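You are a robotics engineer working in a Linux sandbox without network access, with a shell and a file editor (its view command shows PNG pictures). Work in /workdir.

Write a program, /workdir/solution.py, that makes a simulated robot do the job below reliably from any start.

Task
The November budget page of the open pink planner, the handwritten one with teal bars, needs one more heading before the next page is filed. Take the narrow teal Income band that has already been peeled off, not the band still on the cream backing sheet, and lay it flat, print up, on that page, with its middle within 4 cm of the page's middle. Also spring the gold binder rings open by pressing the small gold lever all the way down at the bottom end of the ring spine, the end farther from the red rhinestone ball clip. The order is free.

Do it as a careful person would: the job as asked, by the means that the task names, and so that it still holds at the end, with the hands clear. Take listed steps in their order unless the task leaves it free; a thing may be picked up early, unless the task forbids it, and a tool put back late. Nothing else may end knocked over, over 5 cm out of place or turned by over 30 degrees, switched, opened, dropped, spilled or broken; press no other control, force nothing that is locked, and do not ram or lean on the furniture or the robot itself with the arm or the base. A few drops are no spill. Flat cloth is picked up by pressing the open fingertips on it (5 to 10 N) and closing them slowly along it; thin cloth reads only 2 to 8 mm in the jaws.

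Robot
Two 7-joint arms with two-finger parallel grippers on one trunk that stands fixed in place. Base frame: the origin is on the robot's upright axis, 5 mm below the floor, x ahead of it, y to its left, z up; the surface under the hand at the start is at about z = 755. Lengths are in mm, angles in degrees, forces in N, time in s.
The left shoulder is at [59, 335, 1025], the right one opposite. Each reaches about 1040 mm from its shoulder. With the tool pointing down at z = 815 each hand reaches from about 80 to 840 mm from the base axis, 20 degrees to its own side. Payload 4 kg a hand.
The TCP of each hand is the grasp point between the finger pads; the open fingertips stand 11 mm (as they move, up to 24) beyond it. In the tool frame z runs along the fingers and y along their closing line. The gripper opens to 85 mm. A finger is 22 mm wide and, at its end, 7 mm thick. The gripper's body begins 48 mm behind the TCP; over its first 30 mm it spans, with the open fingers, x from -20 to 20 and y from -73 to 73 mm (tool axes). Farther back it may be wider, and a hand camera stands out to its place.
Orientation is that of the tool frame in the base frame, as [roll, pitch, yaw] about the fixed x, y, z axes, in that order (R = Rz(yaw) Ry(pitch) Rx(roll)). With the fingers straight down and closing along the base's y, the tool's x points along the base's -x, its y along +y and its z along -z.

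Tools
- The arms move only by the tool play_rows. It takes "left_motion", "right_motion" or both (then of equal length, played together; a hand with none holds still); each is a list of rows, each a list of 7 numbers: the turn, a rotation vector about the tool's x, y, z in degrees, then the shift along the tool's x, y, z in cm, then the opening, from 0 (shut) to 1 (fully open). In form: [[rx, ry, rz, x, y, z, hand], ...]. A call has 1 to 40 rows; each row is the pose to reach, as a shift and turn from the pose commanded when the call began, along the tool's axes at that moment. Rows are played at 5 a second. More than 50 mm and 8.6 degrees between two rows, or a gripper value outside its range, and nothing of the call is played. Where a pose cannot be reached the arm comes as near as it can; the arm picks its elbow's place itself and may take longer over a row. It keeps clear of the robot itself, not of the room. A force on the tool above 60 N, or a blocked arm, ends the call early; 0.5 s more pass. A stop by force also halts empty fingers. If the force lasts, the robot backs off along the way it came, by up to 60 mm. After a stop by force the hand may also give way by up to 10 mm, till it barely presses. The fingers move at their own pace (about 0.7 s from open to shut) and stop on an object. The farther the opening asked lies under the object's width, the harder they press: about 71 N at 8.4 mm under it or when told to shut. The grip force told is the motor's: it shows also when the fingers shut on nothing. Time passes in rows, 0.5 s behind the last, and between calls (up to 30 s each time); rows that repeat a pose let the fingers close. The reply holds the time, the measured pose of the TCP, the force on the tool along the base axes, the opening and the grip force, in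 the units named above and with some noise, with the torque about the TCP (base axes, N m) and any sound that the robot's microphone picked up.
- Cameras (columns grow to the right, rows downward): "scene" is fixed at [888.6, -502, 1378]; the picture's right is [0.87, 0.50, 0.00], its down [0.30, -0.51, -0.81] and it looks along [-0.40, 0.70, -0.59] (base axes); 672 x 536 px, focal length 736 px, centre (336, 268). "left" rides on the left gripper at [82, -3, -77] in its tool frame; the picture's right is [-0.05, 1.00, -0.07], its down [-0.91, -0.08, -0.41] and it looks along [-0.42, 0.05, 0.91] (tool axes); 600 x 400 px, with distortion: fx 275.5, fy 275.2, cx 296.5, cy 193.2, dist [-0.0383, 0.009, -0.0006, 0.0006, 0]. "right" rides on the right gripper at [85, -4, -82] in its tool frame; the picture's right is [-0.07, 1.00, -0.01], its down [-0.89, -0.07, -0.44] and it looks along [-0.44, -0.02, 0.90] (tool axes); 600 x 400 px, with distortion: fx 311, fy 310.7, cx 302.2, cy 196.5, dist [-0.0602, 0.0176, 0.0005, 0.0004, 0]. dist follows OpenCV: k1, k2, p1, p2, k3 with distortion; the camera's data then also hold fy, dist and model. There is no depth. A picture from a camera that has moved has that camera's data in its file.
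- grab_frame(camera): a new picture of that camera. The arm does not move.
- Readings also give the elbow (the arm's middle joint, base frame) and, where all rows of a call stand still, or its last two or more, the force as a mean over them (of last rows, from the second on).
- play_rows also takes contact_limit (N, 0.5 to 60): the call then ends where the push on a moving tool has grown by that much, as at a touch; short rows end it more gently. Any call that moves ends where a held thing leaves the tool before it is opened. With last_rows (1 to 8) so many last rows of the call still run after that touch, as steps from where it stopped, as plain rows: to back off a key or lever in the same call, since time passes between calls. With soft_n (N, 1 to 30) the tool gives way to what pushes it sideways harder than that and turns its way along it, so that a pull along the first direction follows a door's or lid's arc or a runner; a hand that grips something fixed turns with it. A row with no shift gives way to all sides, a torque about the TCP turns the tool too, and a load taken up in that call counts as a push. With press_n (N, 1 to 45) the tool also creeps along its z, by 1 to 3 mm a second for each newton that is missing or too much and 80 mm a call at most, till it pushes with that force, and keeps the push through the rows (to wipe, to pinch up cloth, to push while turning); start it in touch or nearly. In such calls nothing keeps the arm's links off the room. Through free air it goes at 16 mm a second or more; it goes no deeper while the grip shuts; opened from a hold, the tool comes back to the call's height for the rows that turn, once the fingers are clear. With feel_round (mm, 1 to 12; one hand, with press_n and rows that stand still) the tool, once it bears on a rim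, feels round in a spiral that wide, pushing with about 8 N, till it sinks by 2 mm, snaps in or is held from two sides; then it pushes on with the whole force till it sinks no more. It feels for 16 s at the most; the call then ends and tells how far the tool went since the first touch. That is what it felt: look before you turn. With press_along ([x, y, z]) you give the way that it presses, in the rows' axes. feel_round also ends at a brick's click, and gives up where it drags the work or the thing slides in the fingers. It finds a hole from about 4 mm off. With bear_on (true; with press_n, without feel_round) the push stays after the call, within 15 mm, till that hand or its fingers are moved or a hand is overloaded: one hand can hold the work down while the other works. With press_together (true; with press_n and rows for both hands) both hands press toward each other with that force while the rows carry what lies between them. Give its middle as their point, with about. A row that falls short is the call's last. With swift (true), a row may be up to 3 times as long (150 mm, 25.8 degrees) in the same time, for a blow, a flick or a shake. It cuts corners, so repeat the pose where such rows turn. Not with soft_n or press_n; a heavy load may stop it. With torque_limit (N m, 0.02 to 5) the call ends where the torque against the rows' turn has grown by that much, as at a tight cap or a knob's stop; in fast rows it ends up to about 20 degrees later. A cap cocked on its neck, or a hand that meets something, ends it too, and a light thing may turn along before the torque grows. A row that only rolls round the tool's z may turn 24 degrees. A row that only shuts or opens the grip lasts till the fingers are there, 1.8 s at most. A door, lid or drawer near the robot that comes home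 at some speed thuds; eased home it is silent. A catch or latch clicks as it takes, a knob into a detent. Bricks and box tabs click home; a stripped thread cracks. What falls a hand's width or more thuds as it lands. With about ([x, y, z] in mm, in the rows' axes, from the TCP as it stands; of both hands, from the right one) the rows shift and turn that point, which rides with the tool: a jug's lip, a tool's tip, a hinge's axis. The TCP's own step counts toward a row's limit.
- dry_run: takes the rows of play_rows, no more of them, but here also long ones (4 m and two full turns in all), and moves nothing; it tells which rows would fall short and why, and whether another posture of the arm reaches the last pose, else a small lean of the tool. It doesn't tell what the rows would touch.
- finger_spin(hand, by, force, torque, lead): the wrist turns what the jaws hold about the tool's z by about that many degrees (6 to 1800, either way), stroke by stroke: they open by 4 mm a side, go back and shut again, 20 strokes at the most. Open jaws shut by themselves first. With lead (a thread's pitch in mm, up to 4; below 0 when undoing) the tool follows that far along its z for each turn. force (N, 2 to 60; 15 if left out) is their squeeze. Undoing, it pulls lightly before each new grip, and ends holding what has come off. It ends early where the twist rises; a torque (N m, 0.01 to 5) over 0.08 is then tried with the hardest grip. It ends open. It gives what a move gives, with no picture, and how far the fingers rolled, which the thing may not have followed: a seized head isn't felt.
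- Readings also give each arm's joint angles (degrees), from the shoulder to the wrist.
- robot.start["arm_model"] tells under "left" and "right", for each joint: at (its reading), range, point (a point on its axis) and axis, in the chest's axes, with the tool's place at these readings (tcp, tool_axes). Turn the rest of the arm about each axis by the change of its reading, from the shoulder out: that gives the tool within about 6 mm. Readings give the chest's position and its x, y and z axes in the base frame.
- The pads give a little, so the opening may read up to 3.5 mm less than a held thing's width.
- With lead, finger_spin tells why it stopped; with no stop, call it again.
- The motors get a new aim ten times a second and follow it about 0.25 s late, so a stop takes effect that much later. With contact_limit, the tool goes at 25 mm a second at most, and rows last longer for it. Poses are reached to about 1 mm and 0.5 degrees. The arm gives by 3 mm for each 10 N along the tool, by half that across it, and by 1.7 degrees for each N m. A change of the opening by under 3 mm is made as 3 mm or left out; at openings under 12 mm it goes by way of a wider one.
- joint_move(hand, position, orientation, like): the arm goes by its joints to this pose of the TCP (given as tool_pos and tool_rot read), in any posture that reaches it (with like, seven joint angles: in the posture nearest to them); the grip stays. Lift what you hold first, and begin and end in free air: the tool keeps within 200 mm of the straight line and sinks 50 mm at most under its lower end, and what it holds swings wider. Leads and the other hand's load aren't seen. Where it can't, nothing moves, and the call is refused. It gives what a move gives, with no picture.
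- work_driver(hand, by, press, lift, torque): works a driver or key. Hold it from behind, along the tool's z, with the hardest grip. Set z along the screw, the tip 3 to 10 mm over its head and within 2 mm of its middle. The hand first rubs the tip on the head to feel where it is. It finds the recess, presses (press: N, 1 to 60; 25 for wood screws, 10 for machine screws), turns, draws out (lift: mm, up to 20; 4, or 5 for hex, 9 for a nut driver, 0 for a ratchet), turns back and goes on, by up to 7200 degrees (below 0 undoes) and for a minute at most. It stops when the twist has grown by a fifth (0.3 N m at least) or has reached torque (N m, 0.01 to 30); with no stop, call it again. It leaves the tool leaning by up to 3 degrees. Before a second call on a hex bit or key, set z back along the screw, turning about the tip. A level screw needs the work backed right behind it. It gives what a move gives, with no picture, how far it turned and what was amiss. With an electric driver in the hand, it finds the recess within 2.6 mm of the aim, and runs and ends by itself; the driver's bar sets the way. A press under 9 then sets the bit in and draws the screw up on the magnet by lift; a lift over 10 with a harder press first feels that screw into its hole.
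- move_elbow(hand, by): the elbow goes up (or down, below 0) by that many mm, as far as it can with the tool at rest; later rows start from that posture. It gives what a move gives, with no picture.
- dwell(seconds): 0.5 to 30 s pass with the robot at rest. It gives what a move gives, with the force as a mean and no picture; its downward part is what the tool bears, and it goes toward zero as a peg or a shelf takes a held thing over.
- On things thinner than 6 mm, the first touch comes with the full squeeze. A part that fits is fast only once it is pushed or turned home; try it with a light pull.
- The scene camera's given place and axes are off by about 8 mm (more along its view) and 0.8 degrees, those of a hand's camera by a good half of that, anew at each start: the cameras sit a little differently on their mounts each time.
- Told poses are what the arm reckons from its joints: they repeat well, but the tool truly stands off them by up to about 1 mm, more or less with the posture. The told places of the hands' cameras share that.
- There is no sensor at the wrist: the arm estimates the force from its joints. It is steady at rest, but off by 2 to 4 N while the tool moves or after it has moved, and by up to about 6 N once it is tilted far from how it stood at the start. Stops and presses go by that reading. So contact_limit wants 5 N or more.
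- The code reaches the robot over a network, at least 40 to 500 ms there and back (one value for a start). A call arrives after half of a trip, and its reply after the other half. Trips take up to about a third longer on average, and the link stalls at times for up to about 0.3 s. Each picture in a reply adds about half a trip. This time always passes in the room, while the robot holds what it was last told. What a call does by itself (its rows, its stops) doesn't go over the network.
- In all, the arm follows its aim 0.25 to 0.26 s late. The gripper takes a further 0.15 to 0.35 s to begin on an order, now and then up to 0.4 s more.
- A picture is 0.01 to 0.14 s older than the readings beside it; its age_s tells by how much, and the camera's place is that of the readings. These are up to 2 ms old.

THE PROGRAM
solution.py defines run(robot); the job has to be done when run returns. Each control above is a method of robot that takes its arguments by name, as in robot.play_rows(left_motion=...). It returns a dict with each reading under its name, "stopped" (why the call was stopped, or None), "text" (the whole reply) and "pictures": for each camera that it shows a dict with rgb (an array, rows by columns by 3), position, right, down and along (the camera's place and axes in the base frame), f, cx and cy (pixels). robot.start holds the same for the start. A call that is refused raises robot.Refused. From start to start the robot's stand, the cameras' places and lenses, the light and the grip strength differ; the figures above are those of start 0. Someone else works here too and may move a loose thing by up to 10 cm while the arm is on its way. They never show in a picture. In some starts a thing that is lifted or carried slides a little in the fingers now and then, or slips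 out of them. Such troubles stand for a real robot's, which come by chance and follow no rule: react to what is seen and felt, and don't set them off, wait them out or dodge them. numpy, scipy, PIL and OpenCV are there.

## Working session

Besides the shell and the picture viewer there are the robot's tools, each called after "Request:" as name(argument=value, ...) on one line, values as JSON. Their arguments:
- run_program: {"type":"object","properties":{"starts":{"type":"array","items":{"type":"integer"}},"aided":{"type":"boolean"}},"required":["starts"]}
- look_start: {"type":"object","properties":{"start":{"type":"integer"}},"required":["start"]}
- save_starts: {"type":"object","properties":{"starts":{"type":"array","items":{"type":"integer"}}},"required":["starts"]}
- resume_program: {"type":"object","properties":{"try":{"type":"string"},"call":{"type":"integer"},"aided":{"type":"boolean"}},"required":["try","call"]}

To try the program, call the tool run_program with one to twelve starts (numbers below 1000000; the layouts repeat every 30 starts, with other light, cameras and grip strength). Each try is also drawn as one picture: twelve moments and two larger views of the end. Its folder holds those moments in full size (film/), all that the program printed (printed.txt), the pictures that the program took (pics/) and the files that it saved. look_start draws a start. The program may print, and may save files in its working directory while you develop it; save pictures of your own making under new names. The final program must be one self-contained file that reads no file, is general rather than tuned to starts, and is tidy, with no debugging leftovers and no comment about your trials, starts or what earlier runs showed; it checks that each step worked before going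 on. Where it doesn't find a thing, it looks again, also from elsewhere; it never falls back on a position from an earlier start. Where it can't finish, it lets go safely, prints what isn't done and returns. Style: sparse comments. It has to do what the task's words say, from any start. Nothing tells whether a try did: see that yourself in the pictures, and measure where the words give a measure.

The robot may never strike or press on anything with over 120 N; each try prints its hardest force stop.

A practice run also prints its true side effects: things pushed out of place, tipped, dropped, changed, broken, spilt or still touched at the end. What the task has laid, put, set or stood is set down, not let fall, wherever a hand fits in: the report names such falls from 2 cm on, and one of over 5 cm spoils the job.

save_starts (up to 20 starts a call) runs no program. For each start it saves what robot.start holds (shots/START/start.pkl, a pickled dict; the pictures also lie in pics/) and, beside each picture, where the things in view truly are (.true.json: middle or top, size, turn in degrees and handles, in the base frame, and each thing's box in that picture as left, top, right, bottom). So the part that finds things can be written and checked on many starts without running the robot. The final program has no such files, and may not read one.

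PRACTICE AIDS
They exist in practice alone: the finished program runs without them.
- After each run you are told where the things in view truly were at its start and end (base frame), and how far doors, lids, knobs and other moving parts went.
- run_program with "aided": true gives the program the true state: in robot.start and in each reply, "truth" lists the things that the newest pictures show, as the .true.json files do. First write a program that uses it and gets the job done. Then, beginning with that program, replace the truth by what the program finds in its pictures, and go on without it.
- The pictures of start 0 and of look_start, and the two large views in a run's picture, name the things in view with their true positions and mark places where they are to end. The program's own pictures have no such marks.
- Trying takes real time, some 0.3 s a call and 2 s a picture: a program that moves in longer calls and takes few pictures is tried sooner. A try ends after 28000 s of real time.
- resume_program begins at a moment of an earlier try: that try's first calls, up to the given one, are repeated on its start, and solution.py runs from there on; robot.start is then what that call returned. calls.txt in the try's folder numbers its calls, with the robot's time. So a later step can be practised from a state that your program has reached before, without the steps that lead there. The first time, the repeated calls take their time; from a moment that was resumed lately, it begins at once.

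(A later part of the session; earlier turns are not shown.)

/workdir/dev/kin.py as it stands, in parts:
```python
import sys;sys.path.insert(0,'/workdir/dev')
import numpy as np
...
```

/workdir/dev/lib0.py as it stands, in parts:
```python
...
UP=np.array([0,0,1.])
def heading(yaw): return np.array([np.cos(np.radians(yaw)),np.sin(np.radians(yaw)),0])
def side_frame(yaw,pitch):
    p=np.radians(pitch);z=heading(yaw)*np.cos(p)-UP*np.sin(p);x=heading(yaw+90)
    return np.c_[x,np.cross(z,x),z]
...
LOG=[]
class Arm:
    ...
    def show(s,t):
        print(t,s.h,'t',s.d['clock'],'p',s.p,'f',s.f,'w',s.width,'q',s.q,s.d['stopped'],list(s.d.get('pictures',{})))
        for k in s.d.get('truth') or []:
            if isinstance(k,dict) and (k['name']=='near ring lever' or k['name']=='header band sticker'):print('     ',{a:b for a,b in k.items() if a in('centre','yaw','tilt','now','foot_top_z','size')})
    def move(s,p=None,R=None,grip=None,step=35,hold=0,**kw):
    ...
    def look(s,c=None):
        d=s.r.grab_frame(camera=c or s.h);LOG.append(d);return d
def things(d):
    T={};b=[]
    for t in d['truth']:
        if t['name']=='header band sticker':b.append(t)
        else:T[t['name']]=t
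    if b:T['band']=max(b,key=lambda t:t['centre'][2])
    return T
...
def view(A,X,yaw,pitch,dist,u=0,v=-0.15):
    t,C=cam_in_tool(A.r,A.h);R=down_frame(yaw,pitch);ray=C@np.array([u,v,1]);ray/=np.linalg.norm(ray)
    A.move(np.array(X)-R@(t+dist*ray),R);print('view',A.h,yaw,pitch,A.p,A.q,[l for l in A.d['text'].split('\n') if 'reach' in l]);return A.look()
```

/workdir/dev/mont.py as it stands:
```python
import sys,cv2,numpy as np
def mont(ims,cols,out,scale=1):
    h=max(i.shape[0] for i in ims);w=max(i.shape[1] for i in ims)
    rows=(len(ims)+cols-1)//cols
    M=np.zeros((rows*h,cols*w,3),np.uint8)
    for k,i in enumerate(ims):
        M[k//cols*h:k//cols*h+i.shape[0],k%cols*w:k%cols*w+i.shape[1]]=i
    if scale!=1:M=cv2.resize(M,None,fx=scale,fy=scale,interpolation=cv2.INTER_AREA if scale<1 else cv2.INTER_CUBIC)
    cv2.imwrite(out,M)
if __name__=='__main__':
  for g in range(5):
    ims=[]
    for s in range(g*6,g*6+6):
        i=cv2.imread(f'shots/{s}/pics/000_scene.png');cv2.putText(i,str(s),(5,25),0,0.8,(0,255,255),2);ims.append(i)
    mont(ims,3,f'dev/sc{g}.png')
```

Request:
run_program(starts=[0], aided=true)

```text
start 0: the program ran to its end; ended at 50 s after 26 calls; force stops 0; side effects: ring lever was not taken as far as it goes; picture: runs/005_start0/film.png
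truly, at the start (base frame, mm): header band sticker middle [420.0, 87.0, 851.0], turned -88.0 degrees; november page face top [717.0, 118.0, 770.0], turned -57.0 degrees; near ring lever middle [670.0, -11.0, 766.0], turned to 0.0 degrees (shut 0.0, open 27.0); header band sticker middle [516.0, -80.0, 755.0], turned -84.0 degrees; equals key middle [552.0, 348.0, 770.0], slid to -0.0 (shut 0.0, open 2.0); header backing sheet middle [526.0, -79.0, 755.0], turned -84.0 degrees; mug middle [421.0, 59.0, 803.0], turned -88.0 degrees; point key middle [543.0, 370.0, 770.0], slid to -0.0 (shut 0.0, open 2.0); plus key middle [572.0, 356.0, 770.0], slid to -0.0 (shut 0.0, open 2.0); three key middle [563.0, 378.0, 770.0], slid to -0.0 (shut 0.0, open 2.0); double zero key middle [535.0, 392.0, 770.0], slid to -0.0 (shut 0.0, open 2.0); minus key middle [592.0, 364.0, 770.0], slid to -0.0 (shut 0.0, open 2.0); two key middle [554.0, 400.0, 770.0], slid to -0.0 (shut 0.0, open 2.0); six key middle [583.0, 386.0, 770.0], slid to -0.0 (shut 0.0, open 2.0); zero key middle [526.0, 413.0, 770.0], slid to -0.0 (shut 0.0, open 2.0); times key middle [612.0, 372.0, 770.0], slid to -0.0 (shut 0.0, open 2.0)
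truly, at the end (base frame, mm): header band sticker middle [719.0, 120.0, 770.0], turned -60.0 degrees; november page face top [717.0, 118.0, 770.0], turned -57.0 degrees; near ring lever middle [670.0, -11.0, 766.0], turned to 0.0 degrees (shut 0.0, open 27.0); leaf sticker strip middle [742.0, -36.0, 771.0], turned -47.0 degrees; leaf strip first bend middle [759.0, -55.0, 774.0], turned to 15.0 degrees (shut -100.0, open 150.0); binder rings middle [757.0, 56.0, 773.0], turned to 0.0 degrees (shut 0.0, open 30.0); ring halves middle [766.0, 42.0, 773.0], turned to 0.0 degrees (shut 0.0, open 30.0); november budget page middle [740.0, 79.0, 770.0], turned to -0.4 degrees (shut 0.0, open 180.0); october budget page middle [740.0, 79.0, 770.0], turned to -0.3 degrees (shut 0.0, open 180.0); lined page middle [782.0, 16.0, 770.0], turned to -0.4 degrees (shut 0.0, open 180.0); leaf strip second bend middle [771.0, -68.0, 776.0], turned to -15.5 degrees (shut -100.0, open 150.0); planner spine middle [761.0, 52.0, 758.0], turned to -0.0 degrees (shut 0.0, open 90.0); head bend of the punched page middle [771.0, -65.0, 771.0], turned to -2.3 degrees (shut -120.0, open 120.0); leaf strip third bend middle [784.0, -81.0, 773.0], turned to -14.0 degrees (shut -100.0, open 150.0); filed pages middle [715.0, 121.0, 764.0], turned to -0.2 degrees (shut 0.0, open 178.0); blank pages middle [803.0, -16.0, 766.0], turned to -0.3 degrees (shut 0.0, open 178.0)
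truly, parts that move: near ring lever turns from 0 (shut) to 27 (open) degrees: 0 at the start, 0 to 0 on the way, 0 at the end; equals key slides from 0 (shut) to 2 (open) mm: -0 at the start, -0 to -0 on the way, -0 at the end; point key slides from 0 (shut) to 2 (open) mm: -0 at the start, -0 to -0 on the way, -0 at the end; plus key slides from 0 (shut) to 2 (open) mm: -0 at the start, -0 to -0 on the way, -0 at the end; three key slides from 0 (shut) to 2 (open) mm: -0 at the start, -0 to -0 on the way, -0 at the end; double zero key slides from 0 (shut) to 2 (open) mm: -0 at the start, -0 to -0 on the way, -0 at the end; minus key slides from 0 (shut) to 2 (open) mm: -0 at the start, -0 to -0 on the way, -0 at the end; two key slides from 0 (shut) to 2 (open) mm: -0 at the start, -0 to -0 on the way, -0 at the end
77.0, 783.0]}
      {'centre': [670.0, -11.0, 766.0], 'now': 0.0}
clock: 29.4
left_tool_pos: [450.0, 378.9, 1080.2]
left_tool_rot: [-179.9, 0.0, -180.0]
left_contact_force: [-1.7, 1.3, 0.8]
left_wrist_torque: [-0.46, -0.24, -0.06]
left_grip_width: 85.2
left_grasp_force: 0.0
left_joint angles: [-42.0, 16.4, -46.4, 86.3, 11.8, 82.4, 175.3]
left_elbow: [140.0, 412.2, 1430.0]
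right_tool_pos: [682.5, 155.5, 791.0]
right_tool_rot: [140.2, -0.3, 122.9]
right_contact_force: [0.1, 0.1, 2.5]
right_wrist_torque: [0.0, 0.06, 0.18]
right_grip_width: 0.0
right_grasp_force: 61.5
right_joint angles: [24.9, 63.4, -30.0, 72.7, 82.8, 24.1, 20.8]
right_elbow: [402.2, -178.0, 1216.1]
right joints allow a turn about the tool's z of: [310.0, -150.0]
chest position: [-0.1, 0.1, 1025.0]
chest axes: [[1.0, 0.0, 0.0], [0.0, 1.0, 0.0], [0.0, 0.0, 1.0]]
stopped in row 13 (right hand): the force on the tool changed by as much as was asked; the commanded pose now lies on the row's line, as far along as the tool got
off right t 30.4 p [682.6 155.  794.3] f [-0.5  0.7  1.7] w 0.0 q [ 24.7  63.1 -30.3  72.8  82.3  24.4  21.5] None []
      {'centre': [717.0, 118.0, 784.0], 'size': [124.0, 8.0, 0.0], 'yaw': -57.0, 'tilt': 50, 'foot_top_z': [780.0, 787.0]}
      {'centre': [670.0, -11.0, 766.0], 'now': 0.0}
open right t 32.7 p [682.6 155.  795.3] f [0.5 0.4 4.1] w 12.8 q [ 24.8  63.  -30.3  72.8  82.3  24.4  21.4] None []
      {'centre': [719.0, 120.0, 770.0], 'size': [124.0, 8.0, 0.0], 'yaw': -60.0, 'tilt': 0, 'foot_top_z': [770.0, 771.0]}
      {'centre': [670.0, -11.0, 766.0], 'now': 0.0}
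back right t 35.0 p [662.1 141.7 795. ] f [1.8 2.  1.4] w 12.8 q [ 25.7  59.8 -26.7  79.2  88.5  21.6  11.6] None []
      {'centre': [719.0, 120.0, 770.0], 'size': [124.0, 8.0, 0.0], 'yaw': -60.0, 'tilt': 0, 'foot_top_z': [770.0, 771.0]}
      {'centre': [670.0, -11.0, 766.0], 'now': 0.0}
up right t 36.2 p [661.2 141.4 894.4] f [1.5 1.  0.3] w 12.8 q [ 21.   53.1 -37.2  76.5  71.3  31.2  32.2] None []
      {'centre': [719.0, 120.0, 770.0], 'size': [124.0, 8.0, 0.0], 'yaw': -60.0, 'tilt': 0, 'foot_top_z': [770.0, 771.0]}
      {'centre': [670.0, -11.0, 766.0], 'now': 0.0}
view right 0 75 [679.4 126.2 932.1] [ 39.6  73.8 -53.6   2.8  63.1  92.9 139.9] []
view right 10 75 [689.5  -0.5 835.3] [  9.9  67.1 -57.3  56.7  63.8  68.2 130.7] []
view right -57 80 [690.1 -31.4 835.3] [ 19.   71.5 -48.6  34.   55.4  86.9  78.3] []
view right 10 55 [664.2  -6.6 839.4] [  8.1  56.  -47.2  89.4  91.2  45.8  91.3] []
```

```bash
cd /workdir; r=runs/005_start0; grep -v "^ \|^left\|^right\|^chest" $r/printed.txt | head -9; cat > dev/pm.py <<'E'
import sys,glob;sys.path.insert(0,'/workdir/dev')
from mont import *
r=glob.glob(f'/workdir/runs/{sys.argv[1]}*')[0];cols=int(sys.argv[2]);sc=float(sys.argv[3])
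fs=sorted(glob.glob(r+'/pics/*.png'))[3:]
if len(sys.argv)>4: fs=eval('fs['+sys.argv[4]+']')
ims=[]
for f in fs:
    i=cv2.imread(f);cv2.putText(i,f.split('/')[-1][:-4],(5,20),0,0.6,(0,0,255),2);ims.append(i)
mont(ims,cols,'/workdir/dev/a.png',sc)
E
python3 dev/pm.py 005 3 1
```

```text
pre right t 13.4 p [368.9 135.1 942.7] f [-0.2  0.8  3.1] w 85.2 q [ 68.3  53.8 -31.7 104.1  97.5  97.2 -61.6] None []
low right t 14.7 p [368.4 135.4 852.7] f [-1.1  0.3  5.1] w 30.0 q [ 81.7  72.5 -12.3  98.1  98.8 100.7 -79. ] None []
in right t 16.3 p [404.4 136.  852. ] f [-3.2  0.4  3.4] w 30.0 q [ 78.5  72.2 -10.4  97.8 102.1  97.9 -78.1] None []
shut right t 19.0 p [404.  136.1 852. ] f [-3.   0.7  3.8] w 0.0 q [ 78.5  72.2 -10.4  97.8 102.1  97.9 -78.2] None []
lift right t 20.9 p [403.7 136.  902.4] f [-0.4  1.1  2.9] w 0.0 q [ 78.2  65.4 -10.9 101.1 101.5  97.3 -74.7] None []
over right t 24.6 p [681.8 155.6 910.9] f [-0.3  0.5  0.3] w 0.0 q [ 20.4  56.1 -42.4  69.4  70.7  36.8  38. ] None []
near right t 26.0 p [682.2 155.2 810.3] f [ 0.6 -0.1 -0.2] w 0.0 q [ 23.9  62.  -32.3  72.6  80.4  26.1  24.2] None []
touch right t 29.4 p [682.5 155.5 791. ] f [0.1 0.1 2.5] w 0.0 q [ 24.9  63.4 -30.   72.7  82.8  24.1  20.8] stopped in row 13 (right hand): the force on the tool changed by as much as was asked; the commanded pose now lies on the row's line, as far along as the tool got []
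clock: 29.4
```

View /workdir/dev/a.png

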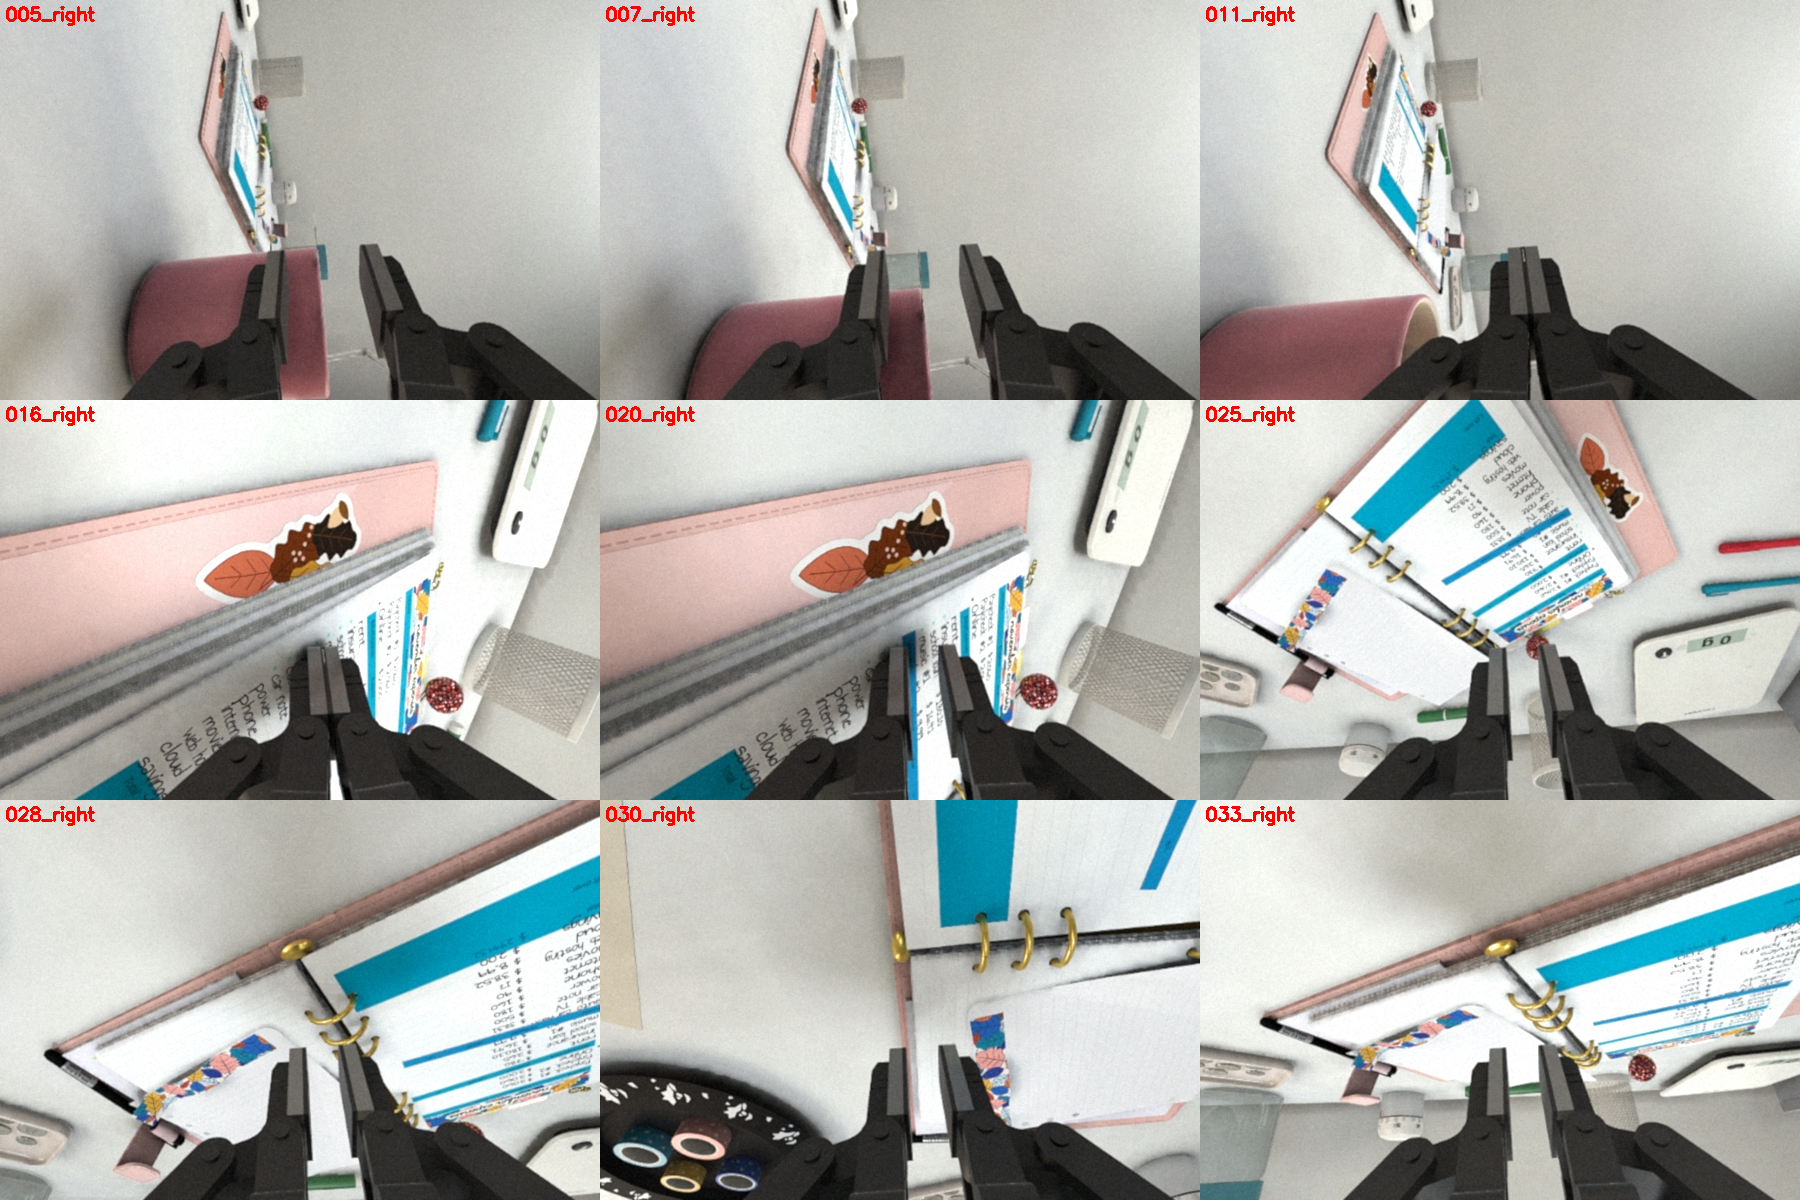

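```bash
cd /workdir; cat > dev/e3.py <<'E'
def run(robot):
    try: main(robot)
    finally: pickle.dump(LOG,open('log.pkl','wb'))
def main(robot):
    T=things(robot.start);A=Arm(robot,'right')
    pg=T['november page face'];y2=pg['yaw']+90
    lv=T['near ring lever'];h=np.array(lv['handles'][0]);print(lv,pg,T.get('header backing sheet'))
    e={670:2,713:0,659:4,701:-2,759:6}[int(lv['centre'][0])]
    R=side_frame(y2,75)
    edge=24*R[:,2]+7*R[:,1]
    print(R)
    p=h+e*heading(y2)-edge
    A.move(p+UP*100-heading(y2)*40,R,grip=0);A.show('pre')
    A.move(p+UP*5-heading(y2)*40,R)
    A.move(A.p-UP*25,step=1,contact_limit=5);A.show('table');print('low edge',A.p+24*R[:,2]-7*R[:,1])
    A.move(A.p+UP*30)
    A.move(p+UP*12,R);A.move(p+UP*6,R);A.look()
    for k in range(22):
        A.move(p+UP*(5-k),R,hold=2)
        t=things(A.d).get('near ring lever',{})
        print(e,5-k,A.p-p,A.f,t.get('now'),t.get('centre'),[l for l in A.d['text'].split('\n') if 'sound' in l or 'click' in l or 'heard' in l])
        if A.f[2]>32:break
    print(A.d.keys())
    A.look()
    A.move(p+UP*40,R);A.show('up')
    view(A,h,-57,80,150)
    view(A,h,10,75,150)
E
cat dev/lib0.py dev/e3.py > solution.py; python3 - <<'E'
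import sys;sys.path.insert(0,'/workdir/dev')
from mont import *
ims=[]
for n,c in (('028',(297,150)),('030',(300,147)),('033',(302,148))):
    i=cv2.imread(f'/workdir/runs/005_start0/pics/{n}_right.png');ims.append(cv2.resize(cv2.getRectSubPix(i,(90,90),c),None,fx=5,fy=5,interpolation=cv2.INTER_CUBIC))
mont(ims,3,'/workdir/dev/b.png')
E
```

```text
(no output)
```

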